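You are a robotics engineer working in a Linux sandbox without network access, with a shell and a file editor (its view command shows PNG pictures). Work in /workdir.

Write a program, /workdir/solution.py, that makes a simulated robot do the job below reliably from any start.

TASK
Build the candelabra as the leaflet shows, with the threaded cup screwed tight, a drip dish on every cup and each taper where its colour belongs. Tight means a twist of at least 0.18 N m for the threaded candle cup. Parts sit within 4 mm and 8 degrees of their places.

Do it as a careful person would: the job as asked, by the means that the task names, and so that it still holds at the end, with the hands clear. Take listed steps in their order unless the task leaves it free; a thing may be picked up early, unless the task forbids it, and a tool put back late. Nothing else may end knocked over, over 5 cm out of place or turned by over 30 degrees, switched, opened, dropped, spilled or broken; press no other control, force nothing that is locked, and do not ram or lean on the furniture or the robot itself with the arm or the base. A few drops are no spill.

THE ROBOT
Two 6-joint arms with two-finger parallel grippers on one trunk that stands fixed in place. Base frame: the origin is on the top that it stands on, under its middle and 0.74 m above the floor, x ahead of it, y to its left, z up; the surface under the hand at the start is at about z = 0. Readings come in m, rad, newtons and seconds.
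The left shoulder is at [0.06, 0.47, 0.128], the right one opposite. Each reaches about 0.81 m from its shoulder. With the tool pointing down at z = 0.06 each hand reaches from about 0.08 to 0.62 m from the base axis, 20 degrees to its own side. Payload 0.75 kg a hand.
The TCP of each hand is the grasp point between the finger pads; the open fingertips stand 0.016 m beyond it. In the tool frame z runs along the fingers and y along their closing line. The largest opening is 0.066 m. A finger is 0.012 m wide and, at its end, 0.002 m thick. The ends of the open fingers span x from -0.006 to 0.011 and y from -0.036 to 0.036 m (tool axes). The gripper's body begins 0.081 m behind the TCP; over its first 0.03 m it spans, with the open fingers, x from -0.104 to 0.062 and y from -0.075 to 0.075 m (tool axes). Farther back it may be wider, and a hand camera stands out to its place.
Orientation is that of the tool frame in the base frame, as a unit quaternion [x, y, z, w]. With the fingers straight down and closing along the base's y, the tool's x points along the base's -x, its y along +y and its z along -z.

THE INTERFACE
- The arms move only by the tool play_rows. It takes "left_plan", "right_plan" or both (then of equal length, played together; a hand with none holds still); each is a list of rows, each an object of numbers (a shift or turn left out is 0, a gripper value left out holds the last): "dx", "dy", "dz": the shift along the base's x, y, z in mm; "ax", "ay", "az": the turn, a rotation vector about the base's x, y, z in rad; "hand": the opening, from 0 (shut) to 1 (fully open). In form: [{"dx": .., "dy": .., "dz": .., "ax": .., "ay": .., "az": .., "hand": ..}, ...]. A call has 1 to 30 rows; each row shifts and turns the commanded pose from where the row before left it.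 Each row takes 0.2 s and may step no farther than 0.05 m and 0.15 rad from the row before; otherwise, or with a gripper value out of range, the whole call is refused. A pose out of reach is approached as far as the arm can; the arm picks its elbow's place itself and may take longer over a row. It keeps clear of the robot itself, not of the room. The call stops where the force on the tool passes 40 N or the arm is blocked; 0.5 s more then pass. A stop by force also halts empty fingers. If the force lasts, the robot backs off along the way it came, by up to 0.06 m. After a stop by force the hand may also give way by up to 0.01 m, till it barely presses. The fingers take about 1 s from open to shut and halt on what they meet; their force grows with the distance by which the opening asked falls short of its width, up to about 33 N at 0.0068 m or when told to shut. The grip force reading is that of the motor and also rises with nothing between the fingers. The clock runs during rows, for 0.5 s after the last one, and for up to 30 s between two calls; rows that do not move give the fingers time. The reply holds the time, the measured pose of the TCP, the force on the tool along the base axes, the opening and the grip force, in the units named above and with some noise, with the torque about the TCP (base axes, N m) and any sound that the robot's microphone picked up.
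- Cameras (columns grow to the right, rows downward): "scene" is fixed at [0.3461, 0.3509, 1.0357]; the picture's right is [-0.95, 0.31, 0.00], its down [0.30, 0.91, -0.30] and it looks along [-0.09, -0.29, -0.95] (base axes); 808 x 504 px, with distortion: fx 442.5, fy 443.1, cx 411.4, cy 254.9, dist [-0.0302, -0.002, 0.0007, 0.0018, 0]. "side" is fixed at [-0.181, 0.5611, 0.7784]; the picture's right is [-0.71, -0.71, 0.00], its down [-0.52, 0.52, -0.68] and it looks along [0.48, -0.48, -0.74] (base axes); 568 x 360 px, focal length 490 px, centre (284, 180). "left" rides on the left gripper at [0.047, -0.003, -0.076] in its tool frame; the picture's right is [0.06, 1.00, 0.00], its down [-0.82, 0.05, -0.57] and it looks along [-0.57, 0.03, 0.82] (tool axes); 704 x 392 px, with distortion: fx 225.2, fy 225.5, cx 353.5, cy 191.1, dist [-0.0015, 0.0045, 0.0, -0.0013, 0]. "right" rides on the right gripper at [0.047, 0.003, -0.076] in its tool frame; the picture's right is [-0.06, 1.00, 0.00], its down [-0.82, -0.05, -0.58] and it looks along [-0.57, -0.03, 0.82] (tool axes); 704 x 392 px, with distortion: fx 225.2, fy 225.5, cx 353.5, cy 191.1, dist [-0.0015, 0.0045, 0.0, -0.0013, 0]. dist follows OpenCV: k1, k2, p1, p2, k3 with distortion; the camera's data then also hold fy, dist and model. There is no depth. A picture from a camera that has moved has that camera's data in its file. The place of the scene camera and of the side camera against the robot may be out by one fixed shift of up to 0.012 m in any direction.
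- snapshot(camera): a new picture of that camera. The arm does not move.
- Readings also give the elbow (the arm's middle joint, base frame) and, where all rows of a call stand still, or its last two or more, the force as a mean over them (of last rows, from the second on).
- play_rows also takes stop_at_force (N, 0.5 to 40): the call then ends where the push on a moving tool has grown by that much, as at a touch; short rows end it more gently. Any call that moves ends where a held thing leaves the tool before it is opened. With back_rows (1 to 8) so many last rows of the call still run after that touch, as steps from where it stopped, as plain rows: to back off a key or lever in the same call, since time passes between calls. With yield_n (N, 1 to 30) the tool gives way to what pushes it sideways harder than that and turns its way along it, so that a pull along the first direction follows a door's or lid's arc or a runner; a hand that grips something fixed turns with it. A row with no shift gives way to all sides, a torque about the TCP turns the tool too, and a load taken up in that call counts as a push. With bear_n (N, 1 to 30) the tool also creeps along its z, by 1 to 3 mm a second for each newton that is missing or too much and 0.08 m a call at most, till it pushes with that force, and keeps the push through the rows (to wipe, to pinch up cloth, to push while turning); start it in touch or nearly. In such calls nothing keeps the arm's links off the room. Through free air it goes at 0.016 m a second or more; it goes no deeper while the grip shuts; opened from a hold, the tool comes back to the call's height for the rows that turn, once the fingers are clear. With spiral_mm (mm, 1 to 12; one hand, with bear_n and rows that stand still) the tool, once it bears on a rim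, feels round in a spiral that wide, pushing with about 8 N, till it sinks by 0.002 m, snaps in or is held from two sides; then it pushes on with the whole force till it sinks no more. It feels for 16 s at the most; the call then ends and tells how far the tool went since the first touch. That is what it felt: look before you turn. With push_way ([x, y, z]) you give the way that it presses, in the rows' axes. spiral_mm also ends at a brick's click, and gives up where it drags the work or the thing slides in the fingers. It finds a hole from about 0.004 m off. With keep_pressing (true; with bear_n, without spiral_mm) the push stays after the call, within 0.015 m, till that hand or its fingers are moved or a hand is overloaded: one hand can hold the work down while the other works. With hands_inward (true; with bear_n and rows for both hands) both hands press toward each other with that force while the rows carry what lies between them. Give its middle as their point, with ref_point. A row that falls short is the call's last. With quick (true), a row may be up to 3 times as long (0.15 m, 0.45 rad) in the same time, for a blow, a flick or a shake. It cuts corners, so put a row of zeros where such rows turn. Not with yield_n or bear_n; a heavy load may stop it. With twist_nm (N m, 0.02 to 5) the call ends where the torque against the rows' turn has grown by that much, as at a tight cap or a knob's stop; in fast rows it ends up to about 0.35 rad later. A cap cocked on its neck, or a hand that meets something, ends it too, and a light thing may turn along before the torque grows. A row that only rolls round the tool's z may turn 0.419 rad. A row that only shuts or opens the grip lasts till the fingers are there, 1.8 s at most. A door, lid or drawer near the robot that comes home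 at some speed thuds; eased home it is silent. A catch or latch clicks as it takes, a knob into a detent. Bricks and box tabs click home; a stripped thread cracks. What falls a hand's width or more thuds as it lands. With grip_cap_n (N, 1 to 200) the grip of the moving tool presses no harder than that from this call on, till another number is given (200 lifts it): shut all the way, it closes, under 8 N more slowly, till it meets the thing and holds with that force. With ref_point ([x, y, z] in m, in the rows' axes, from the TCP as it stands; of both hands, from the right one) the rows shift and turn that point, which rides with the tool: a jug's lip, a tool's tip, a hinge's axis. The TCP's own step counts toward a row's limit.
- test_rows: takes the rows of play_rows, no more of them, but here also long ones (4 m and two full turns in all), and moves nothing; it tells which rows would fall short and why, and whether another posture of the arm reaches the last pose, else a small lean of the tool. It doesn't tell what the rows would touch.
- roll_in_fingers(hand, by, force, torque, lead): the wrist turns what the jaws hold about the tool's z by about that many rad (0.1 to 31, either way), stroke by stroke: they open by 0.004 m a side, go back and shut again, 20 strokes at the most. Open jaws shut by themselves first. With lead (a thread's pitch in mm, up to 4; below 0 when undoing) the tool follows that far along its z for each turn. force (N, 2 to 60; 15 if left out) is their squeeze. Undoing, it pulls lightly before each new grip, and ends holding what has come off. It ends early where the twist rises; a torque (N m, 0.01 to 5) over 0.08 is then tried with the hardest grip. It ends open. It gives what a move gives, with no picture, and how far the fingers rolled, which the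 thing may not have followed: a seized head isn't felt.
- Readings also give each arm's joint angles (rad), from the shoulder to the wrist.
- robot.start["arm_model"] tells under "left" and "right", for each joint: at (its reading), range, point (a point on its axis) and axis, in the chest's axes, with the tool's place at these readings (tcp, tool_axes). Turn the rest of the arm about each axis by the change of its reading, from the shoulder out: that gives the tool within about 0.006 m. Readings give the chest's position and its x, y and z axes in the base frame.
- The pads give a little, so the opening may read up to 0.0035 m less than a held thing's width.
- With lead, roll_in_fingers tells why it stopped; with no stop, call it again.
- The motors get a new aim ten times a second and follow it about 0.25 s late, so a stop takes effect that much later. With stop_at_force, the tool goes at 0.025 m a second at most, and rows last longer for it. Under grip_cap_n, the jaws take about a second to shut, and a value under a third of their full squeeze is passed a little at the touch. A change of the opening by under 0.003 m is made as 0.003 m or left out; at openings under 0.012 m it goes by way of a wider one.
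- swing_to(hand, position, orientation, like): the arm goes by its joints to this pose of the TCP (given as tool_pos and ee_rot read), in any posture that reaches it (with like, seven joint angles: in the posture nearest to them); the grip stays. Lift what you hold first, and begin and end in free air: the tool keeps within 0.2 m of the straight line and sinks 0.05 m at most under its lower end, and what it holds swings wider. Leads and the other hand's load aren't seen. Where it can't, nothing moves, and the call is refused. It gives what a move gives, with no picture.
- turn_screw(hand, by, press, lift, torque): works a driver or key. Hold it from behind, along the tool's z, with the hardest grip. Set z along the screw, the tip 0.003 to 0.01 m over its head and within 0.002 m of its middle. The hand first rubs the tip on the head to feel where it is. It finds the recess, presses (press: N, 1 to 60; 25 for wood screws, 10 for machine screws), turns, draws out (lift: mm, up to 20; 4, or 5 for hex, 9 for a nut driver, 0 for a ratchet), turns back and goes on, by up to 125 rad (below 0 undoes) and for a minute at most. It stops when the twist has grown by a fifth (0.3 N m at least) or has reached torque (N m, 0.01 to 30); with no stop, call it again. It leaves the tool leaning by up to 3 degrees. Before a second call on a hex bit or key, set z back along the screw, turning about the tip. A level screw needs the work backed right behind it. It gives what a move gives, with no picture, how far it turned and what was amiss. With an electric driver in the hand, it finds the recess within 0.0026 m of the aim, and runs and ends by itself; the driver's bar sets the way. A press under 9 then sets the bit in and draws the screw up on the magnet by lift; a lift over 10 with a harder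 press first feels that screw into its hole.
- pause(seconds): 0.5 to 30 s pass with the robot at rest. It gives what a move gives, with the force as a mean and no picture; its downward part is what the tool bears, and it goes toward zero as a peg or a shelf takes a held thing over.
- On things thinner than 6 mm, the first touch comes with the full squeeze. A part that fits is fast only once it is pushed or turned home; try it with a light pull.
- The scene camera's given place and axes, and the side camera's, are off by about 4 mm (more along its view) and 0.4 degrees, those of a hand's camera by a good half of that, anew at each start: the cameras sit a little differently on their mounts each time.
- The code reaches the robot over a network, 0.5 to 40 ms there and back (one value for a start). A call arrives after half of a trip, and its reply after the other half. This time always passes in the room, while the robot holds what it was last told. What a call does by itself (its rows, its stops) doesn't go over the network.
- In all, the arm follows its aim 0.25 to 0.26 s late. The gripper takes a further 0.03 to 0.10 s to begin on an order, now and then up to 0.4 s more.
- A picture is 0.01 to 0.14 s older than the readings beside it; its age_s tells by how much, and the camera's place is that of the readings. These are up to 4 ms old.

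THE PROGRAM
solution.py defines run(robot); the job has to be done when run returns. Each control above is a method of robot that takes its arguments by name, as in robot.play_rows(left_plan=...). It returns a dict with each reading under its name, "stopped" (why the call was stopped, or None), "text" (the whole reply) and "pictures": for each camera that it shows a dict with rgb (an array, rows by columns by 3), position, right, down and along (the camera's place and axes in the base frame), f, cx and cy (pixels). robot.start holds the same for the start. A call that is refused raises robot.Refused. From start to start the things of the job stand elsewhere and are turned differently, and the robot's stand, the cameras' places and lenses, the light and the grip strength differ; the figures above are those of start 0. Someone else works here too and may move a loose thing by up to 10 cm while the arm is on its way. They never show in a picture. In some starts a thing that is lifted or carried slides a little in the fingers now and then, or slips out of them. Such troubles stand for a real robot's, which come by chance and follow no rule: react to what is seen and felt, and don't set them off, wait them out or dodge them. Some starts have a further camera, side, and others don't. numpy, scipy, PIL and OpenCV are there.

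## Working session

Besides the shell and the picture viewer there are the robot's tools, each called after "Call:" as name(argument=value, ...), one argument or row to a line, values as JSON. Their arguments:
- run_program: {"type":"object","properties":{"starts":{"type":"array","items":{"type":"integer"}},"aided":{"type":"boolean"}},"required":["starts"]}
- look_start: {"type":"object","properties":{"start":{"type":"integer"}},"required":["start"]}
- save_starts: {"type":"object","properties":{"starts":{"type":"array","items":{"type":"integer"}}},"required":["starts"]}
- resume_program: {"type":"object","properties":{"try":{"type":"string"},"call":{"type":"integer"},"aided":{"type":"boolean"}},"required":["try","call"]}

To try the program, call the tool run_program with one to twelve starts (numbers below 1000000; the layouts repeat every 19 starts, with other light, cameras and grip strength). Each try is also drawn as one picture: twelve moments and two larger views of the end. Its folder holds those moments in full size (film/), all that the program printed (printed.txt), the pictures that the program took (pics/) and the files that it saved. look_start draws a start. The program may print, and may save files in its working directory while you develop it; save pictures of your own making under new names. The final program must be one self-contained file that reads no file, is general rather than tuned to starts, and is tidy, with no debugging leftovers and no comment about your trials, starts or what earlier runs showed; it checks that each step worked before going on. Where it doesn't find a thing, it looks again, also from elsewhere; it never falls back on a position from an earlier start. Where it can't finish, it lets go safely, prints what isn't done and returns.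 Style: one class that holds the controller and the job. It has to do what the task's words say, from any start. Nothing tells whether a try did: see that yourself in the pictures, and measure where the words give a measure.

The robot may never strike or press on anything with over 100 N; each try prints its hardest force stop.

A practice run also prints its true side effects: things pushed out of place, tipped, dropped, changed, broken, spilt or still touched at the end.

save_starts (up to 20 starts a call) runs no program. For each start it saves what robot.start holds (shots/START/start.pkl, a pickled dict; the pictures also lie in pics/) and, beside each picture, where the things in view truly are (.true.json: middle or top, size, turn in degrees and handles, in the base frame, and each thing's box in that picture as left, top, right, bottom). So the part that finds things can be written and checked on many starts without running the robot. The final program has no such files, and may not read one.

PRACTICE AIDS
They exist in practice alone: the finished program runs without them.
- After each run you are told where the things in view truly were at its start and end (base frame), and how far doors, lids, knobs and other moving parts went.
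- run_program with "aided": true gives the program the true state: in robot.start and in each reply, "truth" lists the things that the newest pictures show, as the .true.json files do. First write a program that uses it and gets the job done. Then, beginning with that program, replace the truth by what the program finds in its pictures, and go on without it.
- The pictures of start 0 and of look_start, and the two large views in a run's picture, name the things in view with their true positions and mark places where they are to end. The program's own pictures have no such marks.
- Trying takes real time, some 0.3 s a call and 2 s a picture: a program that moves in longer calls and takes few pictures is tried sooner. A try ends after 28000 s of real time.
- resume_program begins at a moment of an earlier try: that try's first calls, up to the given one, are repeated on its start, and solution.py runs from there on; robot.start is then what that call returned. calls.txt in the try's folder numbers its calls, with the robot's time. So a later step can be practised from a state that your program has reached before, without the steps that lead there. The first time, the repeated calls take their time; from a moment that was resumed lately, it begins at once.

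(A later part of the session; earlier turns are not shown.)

```bash
cd /workdir && cat src/p4.py src/p5.py
```

```text
class CandelabraBuilder:
    """Controls the robot and builds the candelabra."""

    def __init__(self, robot):
        self.robot = robot
        self.state, self.covariance = np.zeros(0), np.zeros((0, 0))
        self.hands = [self.new_hand(name) for name in ("left", "right")]
        self.fixed_cameras = [self.new_body(name, local=camera_pose(picture), spreads=spread(8, 8, 0.5, 0.5))
                              for name, picture in robot.start["pictures"].items() if name in ("scene", "side")]
        self.things = [self.new_body(kind, colour=colour) for kind, colour in THINGS]
        self.trunk = self.new_body("trunk", local=np.eye(4))
        self.foot = self.named("foot")[0]
        self.post = self.new_body("post", self.foot, shift(0, 0, 88 * MM), spread(0, spin=30), "brass")
        self.things.append(self.post)
        self.steps = self.leaflet_steps()
        self.mirages = []

    # What is known: the poses of hands, cameras and things, in one filter.

    def new_states(self, spreads):
        index = slice(len(self.state), len(self.state) + len(spreads))
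        self.state = np.pad(self.state, (0, len(spreads)))
        self.covariance = np.pad(self.covariance, (0, len(spreads)))
        self.covariance[index, index] = np.diag(spreads ** 2)
        return index

    def new_body(self, kind, parent=None, local=None, spreads=np.zeros(6), colour=None):
        """A camera or thing at a pose in its parent's frame; without a pose it is yet to be found."""
        return Record(index=self.new_states(spreads), kind=kind, parent=parent, local=local, colour=colour)

    def new_hand(self, name):
        start = self.robot.start
        shoulder = np.add(start["chest position"], start["arm_model"][name]["point"][1])
        hand = Record(index=self.new_states(ARM_SPREAD), kind="hand", name=name, parent=None, shoulder=shoulder,
                      angles=None, backlash=np.zeros(6), lead=np.zeros(6), bias=np.zeros(6))
        self.state[hand.index][BACKLASH] = 0.002
        hand.fingers = [self.new_body(kind, hand) for kind in ("first finger", "second finger")]
        self.read(hand, start)
        hand.aim = hand.angles
        mount = inverse(arm_chain(shoulder, hand.angles)[0]) @ camera_pose(start["pictures"][name])
        hand.camera = self.new_body(name, hand, mount, spread(4, 4, 0.2, 0.2))
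        return hand

    def named(self, kind, colour=None):
        return [thing for thing in self.things if thing.kind == kind and colour in (None, thing.colour)]

    @staticmethod
    def lineage(body):
        """The body and all that it rests on."""
        bodies = [body]
        while bodies[-1].parent is not None:
            bodies.append(bodies[-1].parent)
        return bodies

    def is_built(self, thing):
        return self.lineage(thing)[-1] is self.foot

    def known(self):
        return [thing for thing in self.things
                if all(body.kind == "hand" or body.local is not None for body in self.lineage(thing))]

    @staticmethod
    def joint_errors(hand, angles):
        """The matrix that gives the errors of the joints from the first states of an arm."""
        sag = np.eye(6)[:, 1:5] * gravity_load(*arm_chain(hand.shoulder, angles))
        return np.hstack([np.eye(6), sag, -np.diag(hand.backlash), np.eye(6)])

    def true_chain(self, hand):
        errors = self.state[hand.index]
        angles = hand.angles + hand.joint_errors @ errors[:BASE.start]
        tool, points, axes = arm_chain(hand.shoulder + errors[BASE], angles)
        return tool @ shift(*errors[TOOL]), points, axes

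    def pose_of(self, body):
        if body is None:
            return np.eye(4)
        if body.kind == "hand":
            return self.true_chain(body)[0]
        return self.pose_of(body.parent) @ nudged(body.local, self.state[body.index])

    def jacobian_of(self, body):
        """How a body's pose changes with the state."""
        jacobian = np.zeros((6, len(self.state)))
        if body.kind == "hand":
            tool, points, axes = self.true_chain(body)
            jacobian[:, body.index] = np.hstack([arm_jacobian(tool, points, axes) @ body.joint_errors,
                                                 np.eye(6)[:, :3], both(tool)[:, :3]])
            return jacobian
        parent = self.pose_of(body.parent)
        if body.parent is not None:
            jacobian = carry((self.pose_of(body) - parent)[:3, 3]) @ self.jacobian_of(body.parent)
        jacobian[:, body.index] += both(parent)
        return jacobian

    def seen_from(self, camera, body):
        """A body's pose in the frame of a camera, and how that changes with the state."""
        eye, pose = self.pose_of(camera), self.pose_of(body)
        jacobian = self.jacobian_of(body) - carry((pose - eye)[:3, 3]) @ self.jacobian_of(camera)
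        return inverse(eye) @ pose, both(eye).T @ jacobian

    def attach(self, body, parent, pose, spreads):
        """Starts the estimate of a body anew, at a pose in the base frame."""
        body.parent, body.local = parent, inverse(self.pose_of(parent)) @ pose
        self.state[body.index] = self.covariance[body.index] = self.covariance[:, body.index] = 0
        self.loosen(body, spreads)

    def loosen(self, body, spreads):
        self.covariance[body.index, body.index] += np.diag(spreads ** 2)

    def absorb(self, camera, body, fit):
        """Corrects the state by a fitted pose, trusting it no further than the shape's model goes."""
        sight = fit.pose[:3, 3]
        floor = np.diag(spread(0.15, 0.15, 0.25, 0.25) ** 2) * (400 if body.kind in ("rack", "leaflet") else 1)
        floor[:3, :3] += 0.008 ** 2 * np.outer(sight, sight) + 0.0005 ** 2 * (sight @ sight) * np.eye(3)
        soften = np.linalg.inv(np.eye(6) + fit.weight @ floor)
        weight, pull, before = soften @ fit.weight, soften @ fit.pull, self.state
        for _ in range(3):
            pose, jacobian = self.seen_from(camera, body)
            shared = self.covariance @ jacobian.T
            gain = shared @ np.linalg.inv(np.eye(6) + weight @ jacobian @ shared)
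            self.state = before + gain @ (pull + weight @ (difference(fit.pose, pose) + jacobian @ (self.state - before)))
        self.covariance = self.covariance - gain @ weight @ shared.T
        self.covariance = (self.covariance + self.covariance.T) / 2

    # Looking.

    def view_of(self, camera):
        view = make_view(self.robot.snapshot(camera=camera.kind)["pictures"][camera.kind])
        view.camera, view.fits = camera, {}
        return view

    def screens(self, view):
        """What may hide something else from the view, by the id of each body."""
        to_camera = inverse(self.pose_of(view.camera))
        bodies = self.known() + (view.camera.parent.fingers if view.camera.parent else [])
        return {id(body): screen(shape_of(body.kind), to_camera @ self.pose_of(body)) for body in bodies}

    def confirm(self, view, body, screens=None):
        """Fits a known body to the view and, if it is there, learns from it."""
        others = [faces for key, faces in (screens or self.screens(view)).items() if key != id(body)]
        pose, jacobian = self.seen_from(view.camera, body)
        fit = view.fits[id(body)] = align(view, colour_map(view, body.colour), shape_of(body.kind), pose,
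                                          jacobian @ self.covariance @ jacobian.T, others)
        if fit is not None:
            fit.good = fit.agreement > 0.55 and fit.table < 0.35 and fit.colour > 0.15
            if fit.good:
                self.absorb(view.camera, body, fit)
        return fit is not None and fit.good

    def study(self, view, first=()):
        """Confirms the known things in a view, those given and the largest first."""
        to_camera = inverse(self.pose_of(view.camera))

        def apparent_size(thing):
            shape = shape_of(thing.kind)
            points = moved(to_camera @ self.pose_of(thing), shape.cloud[::10])
            return in_picture(view, points).mean() * min(shape.radius, 0.07) / np.linalg.norm(points.mean(axis=0))

        sizes = {id(thing): apparent_size(thing) for thing in self.known()}
        things = [thing for thing in self.known() if sizes[id(thing)] * view.focal[0] > 12
                  and (thing is not self.post or self.post_turn_known())]
        things.sort(key=lambda thing: (thing.kind in ("leaflet", "rack"), id(thing) not in map(id, first), -sizes[id(thing)]))
        for _ in range(2):
            screens = self.screens(view)
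            things = [thing for thing in things if not self.confirm(view, thing, screens)]

    def post_turn_known(self):
        return self.covariance[self.post.index, self.post.index][5, 5] < (10 * DEGREE) ** 2

    def shows(self, view, thing):
        """Whether the view bore out a thing, judged together with what is built on the same foot."""
        built = self.is_built(thing)
        fits = [view.fits.get(id(other)) for other in self.known()
                if other is thing or built and self.is_built(other)]
        return sum(fit.size * (1 if fit.good else -1) for fit in fits if fit is not None) > 0

    def look(self, hand, *wanted):
        """Takes a picture with a hand's camera; gives those of the wanted things that it doesn't show."""
        view = self.view_of(hand.camera)
        roots = [self.foot if self.is_built(thing) else thing for thing in wanted]
        self.study(view, roots)
        for thing, root in zip(wanted, roots):
            for doubt in (3, 9):
                if not self.shows(view, thing):
                    self.loosen(root, self.doubt_about(root, doubt))
                    self.study(view, [root])
        return [thing for thing in wanted if not self.shows(view, thing)]

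    def doubt_about(self, thing, size):
        """How a thing may have moved unseen, by about `size` mm."""
        if thing.parent is not None and thing.parent.kind == "hand":
            return np.array([size * MM, 0.1 * size * MM, size * MM, 0.5 * size * DEGREE, 2 * size * DEGREE, 0.5 * size * DEGREE])
        return self.resting_spread(thing, self.pose_of(thing), size, size / 2) * [1, 1, 0, 0.3, 0.3, 1]

    def claim(self, view, least=0.62, fallen=False):
        """Searches a view for all things that are missing."""
        for thing in self.missing():
            for score, fit, pose in self.detect(view, thing, fallen):
                mirage = any(kind == thing.kind and np.linalg.norm(place - pose[:3, 3]) < 0.02 for kind, place in self.mirages)
                if score > least and fit.agreement > 0.3 and not mirage:
                    self.attach(thing, None, pose, self.resting_spread(thing, pose, 60, 15))
                    self.absorb(view.camera, thing, fit)
                    break

    def missing(self):
        return [thing for thing in self.things if thing.local is None]

    def detect(self, view, thing, fallen=False):
        """Searches the whole table in the view for things of one kind; gives the poses, best first."""
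        eye, shape = self.pose_of(view.camera), shape_of(thing.kind)
        screens = self.screens(view)
        free = np.ones(view.size[::-1], np.float32)
        for faces in screens.values():
            for corners in project(view, np.dstack([faces.flat, np.ones(faces.flat.shape[:2])])):
                cv2.fillConvexPoly(free, np.int32(np.clip(corners, -4000, 4000) * 8), 0, shift=3)
        colours, found = colour_map(view, thing.colour) * free, []
        for pose in likely_poses(view, inverse(eye), colours, thing.kind, rests_of(thing.kind, fallen), 10):
            prior = both(eye).T @ np.diag(self.resting_spread(thing, pose, 4, 3) ** 2) @ both(eye)
            fit = align(view, colours, shape, inverse(eye) @ pose, prior, list(screens.values()))
            if fit is not None:
                found.append((fit.score, fit, eye @ fit.pose))
        return sorted(found, key=lambda entry: -entry[0])

    @staticmethod
    def resting_spread(thing, pose, across, spin):
        """How well a thing on the table is known; round things that stand upright have no spin."""
        if thing.kind == "taper":
            return spread(across, 1, 1.5, spin * (pose[2, 2] < 0.9))
        spins = thing.kind in ("long arm", "short arm", "rack", "leaflet") or pose[2, 2] < 0.9
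        return spread(across, 0.2, 0.2 if pose[2, 2] > 0.9 else 3, spin * spins)

    def read(self, hand, reply):
        """Takes in a hand's readings."""
        pose = shift(*reply[hand.name + "_tool_pos"])
        pose[:3, :3] = Rotation.from_quat(reply[hand.name + "_ee_rot"]).as_matrix()
        angles = arm_angles(hand.shoulder, pose)
        if hand.angles is not None:
            step = angles - hand.angles
            hand.backlash = np.clip(hand.backlash + step / 0.005, -1, 1)
            wander = np.arange(hand.index.start, hand.index.stop)[WANDER]
            kept = np.exp(-np.linalg.norm(step) / 0.5 - np.minimum(np.abs(step), 0.005) * 6)
            self.state[wander] *= kept
            self.covariance[wander] *= kept[:, None]
            self.covariance[:, wander] *= kept
            self.covariance[wander, wander] += (1 - kept ** 2) * ARM_SPREAD[WANDER] ** 2
        hand.angles, hand.joint_errors = angles, self.joint_errors(hand, angles)
        hand.gap = reply[hand.name + "_finger_gap"]
        for finger, side in zip(hand.fingers, (1, -1)):
            finger.local = shift(0, side * hand.gap / 2, 0)

    # Moving.

    def play(self, hand, aims, opening=None, **options):
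        """Sends the arm through joint aims, one to a row; tells whether nothing stopped it."""
        for first in range(0, len(aims), 30):
            poses = [arm_chain(hand.shoulder, aim)[0] for aim in [hand.aim, *aims[first:first + 30]]]
            rows = [dict(zip(("dx", "dy", "dz", "ax", "ay", "az"), map(float, difference(after, before) * ROW_UNITS)))
                    for before, after in zip(poses, poses[1:])]
            if opening is not None:
                rows[0]["hand"] = min(opening * MM / FULL_OPENING, 1.0)
            hand.aim = aims[first:first + 30][-1]
            if self.take_reply(self.robot.play_rows(**{hand.name + "_plan": rows}, **options)):
                hand.lead, hand.aim = np.zeros(6), hand.angles + hand.bias
                return False
        return True

    def take_reply(self, reply):
        for hand in self.hands:
            self.read(hand, reply)
        return reply["stopped"]

    def follow(self, hand, postures, touching=False, **options):
        """Moves through joint readings, leading each joint by its friction."""
        aims = []
        for before, after in zip([hand.angles, *postures], postures):
            step = after - before
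            hand.lead = np.where(np.abs(step) > 0.0004, JOINT_FRICTION * np.sign(step), hand.lead)
            if not aims:
                aims.append(before + hand.bias + hand.lead)
            aims.append(after + hand.bias + hand.lead)
        arrived = self.play(hand, aims, **options)
        if arrived and not touching:
            hand.bias = hand.aim - hand.lead - hand.angles
        return arrived

    def angles_for(self, hand, tool):
        """The joint readings at which the tool truly has this pose."""
        errors = self.state[hand.index]
        angles = arm_angles(hand.shoulder + errors[BASE], tool @ shift(*-errors[TOOL]))
        angles = angles - self.joint_errors(hand, angles) @ errors[:BASE.start]
        backlash = np.clip(hand.backlash + (angles - hand.angles) / 0.005, -1, 1)
        return angles + errors[BACKLASH] * (backlash - hand.backlash)

    def glide(self, hand, tool, step=12 * MM, **options):
        """Moves the tool along a straight line."""
        start = self.pose_of(hand)
        twist = difference(tool, start)
        count = int(max(np.linalg.norm(twist[:3]) / step, np.linalg.norm(twist[3:]) / 0.06)) + 1
        postures = [self.angles_for(hand, nudged(start, twist * (row + 1) / count)) for row in range(count)]
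        return self.follow(hand, postures, **options)

    def reach(self, hand, tool, tolerance=1.2 * MM):
        """Glides to a pose in free air and makes up for what the soft joints fall short."""
        for _ in range(4):
            if not self.glide(hand, tool):
                return False
            if np.linalg.norm(difference(tool, self.pose_of(hand))[:3]) < tolerance:
                break
        return True

    def rise(self, hand, height, **options):
        """Lifts the tool straight up, as far as the arm's reach allows."""
        while height > 5 * MM and self.angles_for(hand, shift(0, 0, height) @ self.pose_of(hand))[2] < 0.35:
            height -= 5 * MM
        return self.glide(hand, shift(0, 0, height) @ self.pose_of(hand), **options)

    def set_opening(self, hand, opening):
        return self.play(hand, [hand.aim], opening, grip_cap_n=GRIP_FORCE)

    def travel(self, hand, tool, opening=None):
        """Takes the tool to a pose by a way that keeps clear of everything known."""
        postures = self.free_way(hand, self.angles_for(hand, tool), opening)
        return postures is not None and self.follow(hand, postures, opening=opening)

    # Planning.

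    def layout(self):
        """The kind and pose of everything that isn't in a hand, by id."""
        return {id(thing): (thing.kind, self.pose_of(thing)) for thing in [*self.known(), self.trunk]
                if self.lineage(thing)[-1].kind != "hand"}

    @staticmethod
    def obstacles(layout, extra=np.zeros((0, 3))):
        return cKDTree(np.vstack([extra, *(moved(pose, shape_of(kind).cloud) for kind, pose in layout.values())]),
                       balanced_tree=False)

    def load_of(self, hand):
        return [thing for thing in self.known() if self.lineage(thing)[-1] is hand]

    def free_way(self, hand, goal, opening):
        """Postures, one to a row, that lead to the goal without touching anything."""
        other = self.hands[hand is self.hands[0]]
        tool, points, _ = self.true_chain(other)
        partner = np.vstack([placed(tool, hand_spheres(66)), link_spheres(points)])
        shell = np.vstack([partner[:, :3] + partner[:, 3:] * way for way in (*np.eye(3), *-np.eye(3))])
        obstacles = self.obstacles(self.layout(), shell)
        spheres = hand_spheres(max(int(hand.gap / MM), opening or 0))
        for thing in self.load_of(hand):
            cloud = moved(inverse(self.pose_of(hand)) @ self.pose_of(thing), shape_of(thing.kind).cloud[::4])
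            spheres = np.vstack([spheres, np.c_[cloud, np.zeros(len(cloud))]])
        errors = hand.joint_errors @ self.state[hand.index][:BASE.start]

        def room(angles):
            tool, points, _ = arm_chain(hand.shoulder, angles + errors)
            return clearance(obstacles, np.vstack([placed(tool, spheres), link_spheres(points)]))

        start, random = hand.angles, np.random.default_rng(0)
        ends = [arm_chain(hand.shoulder, angles)[0] for angles in (start, goal)]
        ways = [[start, goal]]
        for scale in np.linspace(0.2, 1.0, 120):
            lifts = random.normal([0, 0, 0.1, 0, 0, 0], [0.07, 0.07, 0.06, 0.15, 0.15, 0.15], (2, 6)) * scale
            vias = [arm_angles(hand.shoulder, nudged(end, lift)) for end, lift in zip(ends, lifts)]
            vias.append(arm_angles(hand.shoulder, nudged(arm_chain(hand.shoulder, (start + goal) / 2)[0], lifts.sum(axis=0))))
            ways += [[start, *chosen, goal] for chosen in (vias[:1], vias[1:2], vias[2:], vias[:2])
                     if all(strain(via) < np.inf for via in chosen)]
        ways.sort(key=lambda way: sum(self.rows_between(*leg) for leg in zip(way, way[1:])))
        rooms = room(start), room(goal)
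        for wanted in (0.03, 0.018, 0.01):
            for way in ways:
                postures = np.vstack([np.linspace(before, after, int(self.rows_between(before, after)) + 2)[1:]
                                      for before, after in zip(way, way[1:])])
                checks = np.vstack([postures[:-1], (postures + np.vstack([start, postures[:-1]])) / 2])
                if all(room(angles) > min(wanted, *(end - 3 * MM + 0.004 * self.rows_between(angles, fixed)
                                                    for end, fixed in zip(rooms, (start, goal))))
                       for angles in random.permutation(checks)):
                    return list(postures)
        return None

    @staticmethod
    def rows_between(before, after):
        """Enough rows for a move of the joints that no row is too long or turns too far."""
        step = np.abs(after - before)
        return max(np.linalg.norm(step * [0.65, 0.65, 0.5, 0.15, 0.2, 0]) / 0.04, np.linalg.norm(step) / 0.095)

    def best_pose(self, hand, kind, pose, grasp, lift, obstacles):
        """The cost and the tool's pose of the best way round to hold a part so, with room to lift it."""
        options = []
        for spin in spins_of(kind):
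            tool = pose @ spin @ grasp
            if abs(tool[2, 1]) < 0.14 and tool[2, 2] < -0.45:
                options.append((sum(strain(arm_angles(hand.shoulder, shift(0, 0, z) @ tool)) for z in (0, lift)), tool))
        best, spheres = (np.inf, None), hand_spheres(opening_for(kind))
        for cost, tool in sorted(options, key=lambda option: option[0]):
            if cost >= best[0]:
                break
            links = link_spheres(arm_chain(hand.shoulder, arm_angles(hand.shoulder, tool))[1])
            room = clearance(obstacles, np.vstack([*(placed(shift(0, 0, z) @ tool, spheres) for z in (0, lift / 2, lift)),
                                                   links]), floor=-7 * MM)
            if room > 3 * MM and placed(tool, spheres)[spheres[:, 3] > 0, 2].min() > 16 * MM:
                best = min(best, (cost + 3 * np.exp(-room / (4 * MM)), tool), key=lambda option: option[0])
        return best

    def transfer(self, part, source, target, lift, layout, upright=False):
        """The best way to take a part from one pose to another with one hand, if there is any."""
        before = self.obstacles({**layout, id(part): (part.kind, source)})
        after = self.obstacles({key: entry for key, entry in layout.items() if key != id(part)})
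        best = Record(cost=np.inf)
        for grasp, dislike in sorted(grasps_of(part.kind, upright), key=lambda entry: entry[1]):
            for hand in self.hands:
                if dislike >= best.cost or max(np.linalg.norm(pose[:3, 3] - hand.shoulder) for pose in (source, target)) > 0.8:
                    continue
                first, take = self.best_pose(hand, part.kind, source, grasp, HOVER, before)
                if dislike + first / 2 < best.cost:
                    second, give = self.best_pose(hand, part.kind, target, grasp, lift, after)
                    if dislike + first / 2 + second < best.cost:
                        best = Record(cost=dislike + first / 2 + second, hand=hand, part=part, source=source,
                                      take=take, grasp=grasp, target=give @ inverse(grasp))
        return best if best.cost < np.inf else None

    def free_spots(self, part, layout):
        """Places on the table with room around them for a part, those that both hands reach first."""
        obstacles = self.obstacles({key: entry for key, entry in layout.items() if key != id(part)})
        spots = np.stack(np.meshgrid(np.arange(0.1, 0.5, 0.02), np.arange(-0.36, 0.37, 0.02), [0]), axis=-1).reshape(-1, 3)
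        flat = cKDTree(obstacles.data[obstacles.data[:, 2] < 0.3, :2])
        room = flat.query(spots[:, :2])[0] - np.abs(shape_of(part.kind).vertices[:, :2]).max()
        reaches = np.array([np.linalg.norm(spots[:, :2] - hand.shoulder[:2], axis=1) for hand in self.hands])
        cost = np.maximum(reaches.max(axis=0), 0.52) + 2 * np.maximum(0.07 - room, 0)
        cost[(room < 0.025) | (reaches.min(axis=0) < 0.24)] = np.inf
        chosen = []
        while len(chosen) < 8 and cost.min() < np.inf:
            chosen.append(spots[cost.argmin()])
            cost[np.linalg.norm(spots - chosen[-1], axis=1) < 0.07] = np.inf
        return [shift(*spot) for spot in chosen]

    def routes(self, part, source, target, lift, layout):
        """Transfers that bring a part to its seat: directly, or set down once or twice on the way."""
        upright = part.kind == "cup"
        direct = self.transfer(part, source, target, lift, layout, upright)
        if direct:
            return [direct]
        spots, options = self.free_spots(part, layout), []
        yaws = range(0, 180, 45) if part.kind.endswith("arm") else (0,)
        stands = [spot @ turn(0, 0, yaw * DEGREE) for spot in spots for yaw in yaws]
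        lasts = []
        for stand in stands:
            last = self.transfer(part, stand, target, lift, layout, upright)
            first = last and self.transfer(part, source, stand, HOVER, layout)
            lasts += [last] if last else []
            options += [[first, last]] if first else []
            if len(options) == 3:
                break
        if not options and source[2, 2] < 0.5:
            lying = shift(*-source[:3, 3] * [1, 1, 0]) @ source
            for between in (spot @ turn(0, 0, yaw * DEGREE) @ lying for spot in spots[:4] for yaw in range(0, 360, 60)):
                first = self.transfer(part, source, between, HOVER, layout)
                for last in lasts[:2] if first else []:
                    second = self.transfer(part, between, last.source, HOVER, layout)
                    options += [[first, second, last]] if second else []
                if len(options) >= 3:
                    break
        return min(options, key=lambda route: sum(leg.cost for leg in route), default=None)
```

```bash
cd /workdir && cat src/p6.py src/dev.py m2.py
```

```text
    def leaflet_steps(self):
        """What goes where, in the leaflet's order; `entry` is how far above its seat a part meets its holder."""
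        def step(kind, holder, place, entry, colour=None):
            return Record(kind=kind, colour=colour, holder=holder, place=place, entry=entry * MM, part=None)

        long_arm, short_arm, cup = (self.named(kind)[0] for kind in ("long arm", "short arm", "cup"))
        steps = [step("long arm", self.post, np.eye(4), 68), step("bead", self.post, shift(0, 0, 18 * MM), 50),
                 step("short arm", self.post, shift(0, 0, 42 * MM) @ turn(0, 0, np.pi / 2), 26),
                 step("collar", self.post, shift(0, 0, 60 * MM), 8), step("cup", self.post, shift(0, 0, 70 * MM), 12)]
        cups = [(long_arm, 110, "blue"), (long_arm, -110, "blue"), (short_arm, 80, "pink"), (short_arm, -80, "pink"),
                (cup, 0, "cream")]
        steps += [step("dish", holder, shift(x * MM, 0, 20 * MM), 26) for holder, x, _ in cups]
        return steps + [step("taper", holder, shift(x * MM, 0, 22 * MM), 24, colour) for holder, x, colour in cups]

    @staticmethod
    def lift_for(step):
        """How far above its seat a part is brought before it is lined up."""
        return step.entry + (14 * MM if step.kind != "cup" and step.holder.kind == "post" else 0) + 20 * MM

    def best_route(self, step, layout, used):
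        """The cheapest route for any of the loose parts that suit a step."""
        seat, lift = layout[id(step.holder)][1] @ step.place, self.lift_for(step)
        parts = [part for part in self.named(step.kind, step.colour) if id(part) in layout and id(part) not in used]
        direct = [self.transfer(part, layout[id(part)][1], seat, lift, layout, part.kind == "cup") for part in parts]
        routes = [[leg] for leg in direct if leg] or [self.routes(part, layout[id(part)][1], seat, lift, layout) for part in parts]
        return min(filter(None, routes), key=lambda route: sum(leg.cost for leg in route), default=None)

    def rehearse(self, layout, limit):
        """The cost of all steps that are left, gone through in the mind; infinite if one can't be done."""
        layout, used, cost = dict(layout), {id(step.part) for step in self.steps}, 0
        for step in (step for step in self.steps if step.part is None):
            route = self.best_route(step, layout, used)
            cost += sum(leg.cost + 2 for leg in route) if route else np.inf
            if cost >= limit:
                return np.inf
            layout[id(route[-1].part)] = step.kind, route[-1].target
            used.add(id(route[-1].part))
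        return cost

    # The job.

    @staticmethod
    def post_of(hand, inward, radius, height):
        """A pose with the fingers down, `inward` degrees round from straight ahead of the shoulder."""
        way = -np.sign(hand.shoulder[1]) * inward * DEGREE
        return shift(*hand.shoulder[:2], height) @ turn(0, 0, way) @ shift(radius, 0, 0) @ pointing(0)

    def stand_aside(self, hand):
        aside = self.post_of(hand, -30, 0.19, 0.28)
        return np.linalg.norm((self.pose_of(hand) - aside)[:3, 3]) < 0.05 or self.travel(hand, aside)

    def take_turn(self, hand):
        """Clears the other hand out of the way."""
        if not self.stand_aside(self.hands[hand is self.hands[0]]):
            raise RuntimeError("an arm can't get out of the way")

    def calibrate_camera(self, hand, view):
        """Finds where a hand's camera sits from the fingertips that it shows."""
        tips = [self.new_body(finger.kind + "tip", hand, finger.local, colour="dark") for finger in hand.fingers]
        for _ in range(3):
            for tip in tips:
                self.confirm(view, tip, {None: screen(shape_of(tip.kind), np.eye(4))})

    def survey(self):
        for hand in self.hands:
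            self.stand_aside(hand)
        for camera in self.fixed_cameras:
            view = self.view_of(camera)
            self.study(view)
            self.claim(view)
        for hand in self.hands:
            for inward in (20, 70):
                self.travel(hand, self.post_of(hand, inward, 0.22, 0.27))
                view = self.view_of(hand.camera)
                self.calibrate_camera(hand, view)
                self.study(view)
                self.claim(view)
            self.stand_aside(hand)

    def viewpoint(self, hand, point, distance=0.05):
        """A pose from which the hand's camera sees a point well, with the fingertips `distance` short of it."""
        obstacles, options = self.obstacles(self.layout()), []
        for azimuth in range(0, 360, 20):
            for tilt in (10, 27, 45):
                tool = shift(*point) @ turn(0, 0, azimuth * DEGREE) @ pointing(tilt * DEGREE) @ shift(0, 0, -FINGERTIP - distance)
                cost = strain(arm_angles(hand.shoulder, tool)) + ((tilt - 27) / 25) ** 2
                if cost < np.inf and clearance(obstacles, placed(tool, hand_spheres(66))) > 0.02:
                    options.append((cost, tool))
        return min(options, key=lambda option: option[0], default=(None, None))[1]

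    def find_post_turn(self):
        """Looks at the square post from close by with both hands to learn how it is turned."""
        for hand in self.hands:
            tool = self.viewpoint(hand, moved(self.pose_of(self.post), [0, 0, 0.075]), 0.04)
            if tool is None:
                continue
            self.take_turn(hand)
            self.travel(hand, tool)
            view = self.view_of(hand.camera)
            self.study(view, [self.foot])
            if not self.post_turn_known():
                screens = [faces for key, faces in self.screens(view).items() if key != id(self.post)]
                pose, jacobian = self.seen_from(view.camera, self.foot)
                prior = carry(88 * MM * pose[:3, 2]) @ jacobian
                prior = prior @ self.covariance @ prior.T + both(pose) @ np.diag(spread(0.3, 0.3, 0, 5) ** 2) @ both(pose).T
                fits = [align(view, colour_map(view, "brass"), shape_of("post"),
                              pose @ shift(0, 0, 88 * MM) @ turn(0, 0, yaw * DEGREE), prior, screens) for yaw in range(0, 90, 9)]
                best = max(filter(None, fits), key=lambda fit: fit.support)
                yaw = difference(inverse(pose) @ best.pose, np.eye(4))[5]
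                self.attach(self.post, self.foot, self.pose_of(self.foot) @ shift(0, 0, 88 * MM) @ turn(0, 0, yaw), spread(0, spin=5))
                self.confirm(view, self.post)

    def choose_direction(self):
        """Turns the plan on the square post so that the rest of the job is easiest."""
        best, chosen = np.inf, None
        for quarter in (0, 1):
            pose = self.pose_of(self.post) @ turn(0, 0, quarter * np.pi / 2)
            cost = self.rehearse({**self.layout(), id(self.post): ("post", pose)}, best)
            if cost < best:
                best, chosen = cost, quarter
        if chosen:
            self.post.local = self.post.local @ turn(0, 0, np.pi / 2)

    def holds(self, hand, part):
        return -5 * MM < hand.gap - GRIPS[part.kind][0] * MM < 4 * MM

    def pick(self, leg):
        """Takes a part and lifts it; tells whether it is in the hand."""
        hand, part = leg.hand, leg.part
        grasp = inverse(leg.source) @ leg.take
        self.take_turn(hand)
        if not self.travel(hand, shift(0, 0, HOVER) @ leg.take, opening_for(part.kind)):
            return False
        self.loosen(part, self.doubt_about(part, 1))
        for height in (20 * MM, 0):
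            if self.look(hand, part):
                part.local = None
                return False
            if np.linalg.norm((self.pose_of(part) - leg.source)[:3, 3]) > 12 * MM:
                return False
            self.reach(hand, shift(0, 0, height) @ self.pose_of(part) @ grasp)
        self.set_opening(hand, 0)
        if not self.holds(hand, part):
            self.set_opening(hand, opening_for(part.kind))
            self.rise(hand, HOVER)
            self.loosen(part, self.doubt_about(part, 5))
            return False
        held = inverse(self.pose_of(hand)) @ self.pose_of(part)
        held[1, 3] -= moved(held, [0, 0, GRIPS[part.kind][1][0] * MM])[1]
        self.attach(part, hand, self.pose_of(hand) @ held, np.array([1.2 * MM, 0.4 * MM, 1.2 * MM, 1.5 * DEGREE, 2 * DEGREE, 1.5 * DEGREE]))
        self.rise(hand, HOVER)
        return self.holds(hand, part) and not self.look(hand, part)

    def put(self, leg, step):
        """Brings the held part to its seat, or without a step to the table, and lets go of it there."""
        hand, part, holder = leg.hand, leg.part, step and step.holder
        place = inverse(leg.frame) @ leg.target

        def seat(height):
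            return self.pose_of(holder) @ shift(0, 0, height) @ place

        def tool(height):
            return seat(height) @ inverse(self.pose_of(part)) @ self.pose_of(hand)

        def miss():
            return both(self.pose_of(holder)).T @ difference(self.pose_of(part), seat(0))

        lift = self.lift_for(step) if step else HOVER
        if not self.travel(hand, tool(lift)):
            return False
        self.loosen(part, self.doubt_about(part, 0.7))
        if step:
            self.loosen(self.foot, spread(1.5))
            if self.look(hand, part, holder):
                return False
            self.reach(hand, tool(lift - 12 * MM))
            tolerance = {"taper": 0.5, "dish": 0.7}.get(part.kind, 1.0) * MM
            for attempt in range(6):
                for _ in range(6):
                    if self.look(hand, part, holder):
                        return False
                    error = miss() - [0, 0, step.entry + 3 * MM, 0, 0, 0]
                    self.note("line", error)
                    if np.hypot(*error[:2]) < tolerance and abs(error[2]) < 1.5 * MM and np.abs(error[3:]).max() < 1.5 * DEGREE:
                        break
                    self.glide(hand, tool(step.entry + 3 * MM), step=4 * MM)
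                self.glide(hand, tool(step.entry - 6 * MM), step=2 * MM, touching=True)
                self.loosen(part, self.doubt_about(part, 0.5))
                self.loosen(self.foot, spread(0.5))
                self.look(hand, part, holder)
                self.note("entered", miss() - [0, 0, step.entry, 0, 0, 0])
                if miss()[2] < step.entry - 2.5 * MM:
                    break
                self.glide(hand, tool(step.entry + 3 * MM), step=4 * MM)
            else:
                return False
        else:
            self.look(hand, part)
            self.reach(hand, tool(8 * MM))
        self.glide(hand, tool(-1.5 * MM), step=4 * MM, touching=True, stop_at_force=18)
        self.note("down", miss())
        if step and part.kind == "cup":
            self.tighten(hand)
        self.set_opening(hand, opening_for(part.kind) - 6)
        if step:
            self.attach(part, holder, seat(0), spread(0.6, 0.6, 1.5, 2 * part.kind.endswith("arm")))
            self.loosen(self.foot, spread(1.5))
            self.loosen(self.post, spread(0, spin=1.5))
        else:
            self.attach(part, None, seat(0), self.resting_spread(part, seat(0), 3, 3))
        self.rise(hand, HOVER)
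        self.look(hand, part)
        self.note("left", miss())
        return True

    def tighten(self, hand):
        for _ in range(4):
            reply = self.robot.roll_in_fingers(hand=hand.name, by=25, force=15, torque=TIGHTENING_TORQUE, lead=1.25)
            self.take_reply(reply)
            self.note(reply["text"])
            if reply["stopped"]:
                break
        hand.lead, hand.aim = np.zeros(6), hand.angles + hand.bias

    def note(self, *values):
        pass

    def build(self):
        self.survey()
        self.find_post_turn()
        self.choose_direction()
        for step in self.steps:
            for _ in range(6):
                if self.missing():
                    for hand in self.hands:
                        self.rise(hand, 0.03)
                    self.survey()
                route = self.best_route(step, self.layout(), {id(other.part) for other in self.steps})
                leg, final = route[0], len(route) == 1
                leg.frame = self.pose_of(step.holder if final else None)
                self.note("leg", step.kind, leg.hand.name, len(route), leg.cost)
                if self.pick(leg):
                    if not self.put(leg, step if final else None):
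                        raise RuntimeError("put failed")
                    if final:
                        step.part = leg.part
                        break
            else:
                raise RuntimeError("failed")


def run(robot):
    CandelabraBuilder(robot).build()


# ---- development tail
import pickle, time, traceback
TN={'foot':'candelabra foot','long arm':'long candelabra arm','short arm':'short candelabra arm','bead':'china bead','collar':'china collar','dish':'drip dish','cup':'threaded candle cup'}
def fmt(v):
    if isinstance(v,np.ndarray) and v.shape==(6,): return '[%.1f %.1f %.1f | %.1f %.1f %.1f]'%(*(v[:3]*1000),*np.degrees(v[3:]))
    return '%.2f'%v if isinstance(v,float) else str(v)
LOG=open('log.txt','w')
class Tap:
    def __init__(s,robot): s.r=robot;s.start=robot.start;s.n=0;s.t=0;s.Refused=robot.Refused;s.calls=[];s.last=None
    def __getattr__(s,name):
        def call(**kw):
            s.n+=1;r=getattr(s.r,name)(**kw);s.t=r.get('time_s',s.t);s.last=r
            s.calls.append((name,kw,{k:v for k,v in r.items() if k!='pictures'}))
            if r.get('stopped'): say('STOP',name,r['stopped'])
            return r
        return call
def say(*v):
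    LOG.write('%d %.0fs '%(TAP.n,TAP.t)+' '.join(map(fmt,v))+'\n');LOG.flush()
class Dev(CandelabraBuilder):
    def note(s,*v): say(*v)
    def view_of(s,camera):
        s.flush();v=super().view_of(camera);pic=dict(TAP.last['pictures'][camera.kind]);pic['rgb']=cv2.imencode('.png',pic['rgb'])[1]
        d={k:x for k,x in s.__dict__.items() if k not in('robot','pending')}
        pickle.dump((d,camera,pic,TAP.last.get('truth')),open('look%03d.pkl'%TAP.n,'wb'));s.pending=(TAP.n,v,TAP.last.get('truth'));return v
    def flush(s):
        if not getattr(s,'pending',None): return
        n,v,T=s.pending;s.pending=None
        LOG.write('   look %d %s: '%(n,v.camera.kind)+' '.join('%s%s%.0f'%(t.kind[:3],'+' if v.fits[id(t)].good else '!',v.fits[id(t)].agreement*100) for t in s.things if v.fits.get(id(t)))+(' MISSING '+','.join(t.kind for t in s.missing()) if s.missing() else '')+'\n')
    def play(s,*a,**k): s.flush();return super().play(*a,**k)
def run(robot):
    global TAP
    TAP=Tap(robot);t0=time.time();c0=time.process_time()
    try:
        b=Dev(TAP);MAIN(b);b.flush()
    except Exception: say(traceback.format_exc());print(traceback.format_exc()[-600:])
    pickle.dump(TAP.calls,open('calls.pkl','wb'))
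    pickle.dump({k:x for k,x in b.__dict__.items() if k not in('robot','pending')},open('end.pkl','wb'))
    say('real %.0f cpu %.0f'%(time.time()-t0,time.process_time()-c0))
def MAIN(b): b.build()
def MAIN(b):
    rng=np.random.default_rng(1);out=[]
    for h,P in((b.hands[0],shift(.3,.05,.2)@turn(0,0,-1.1)@pointing(.45)),(b.hands[1],shift(.3,.05,.3)@turn(0,0,.7)@pointing(.6))):
        b.take_turn(h);b.travel(h,shift(0,0,.04)@P);b.reach(h,shift(0,0,.04)@P);a0=h.aim.copy();q0=h.angles.copy()
        for name,mask,back,prof in(('w15',[0,0,0,1,1,0],15,[1,0]),('w25',[0,0,0,1,1,0],25,[1,1,0]),('w25s',[0,0,0,1,1,0],25,[1,.66,.33,0]),('all',[1,0,1,1,1,1],15,[1,1,0])):
            mask=np.array(mask)
            for k in range(9):
                t=a0+mask*rng.uniform(-5,5,6)*1e-3
                b.play(h,[t-mask*back*1e-3*f for f in prof]);out.append((h.name,name,t-a0,h.angles-q0))
        for k in range(8):
            t=t+np.array([0,[15,15,-45,-15,45,15,-60,60][k],0,0,0,0])*1e-3
            b.play(h,[t]);out.append((h.name,'sh',t-a0,h.angles-q0))
    pickle.dump(out,open('out.pkl','wb'))
```

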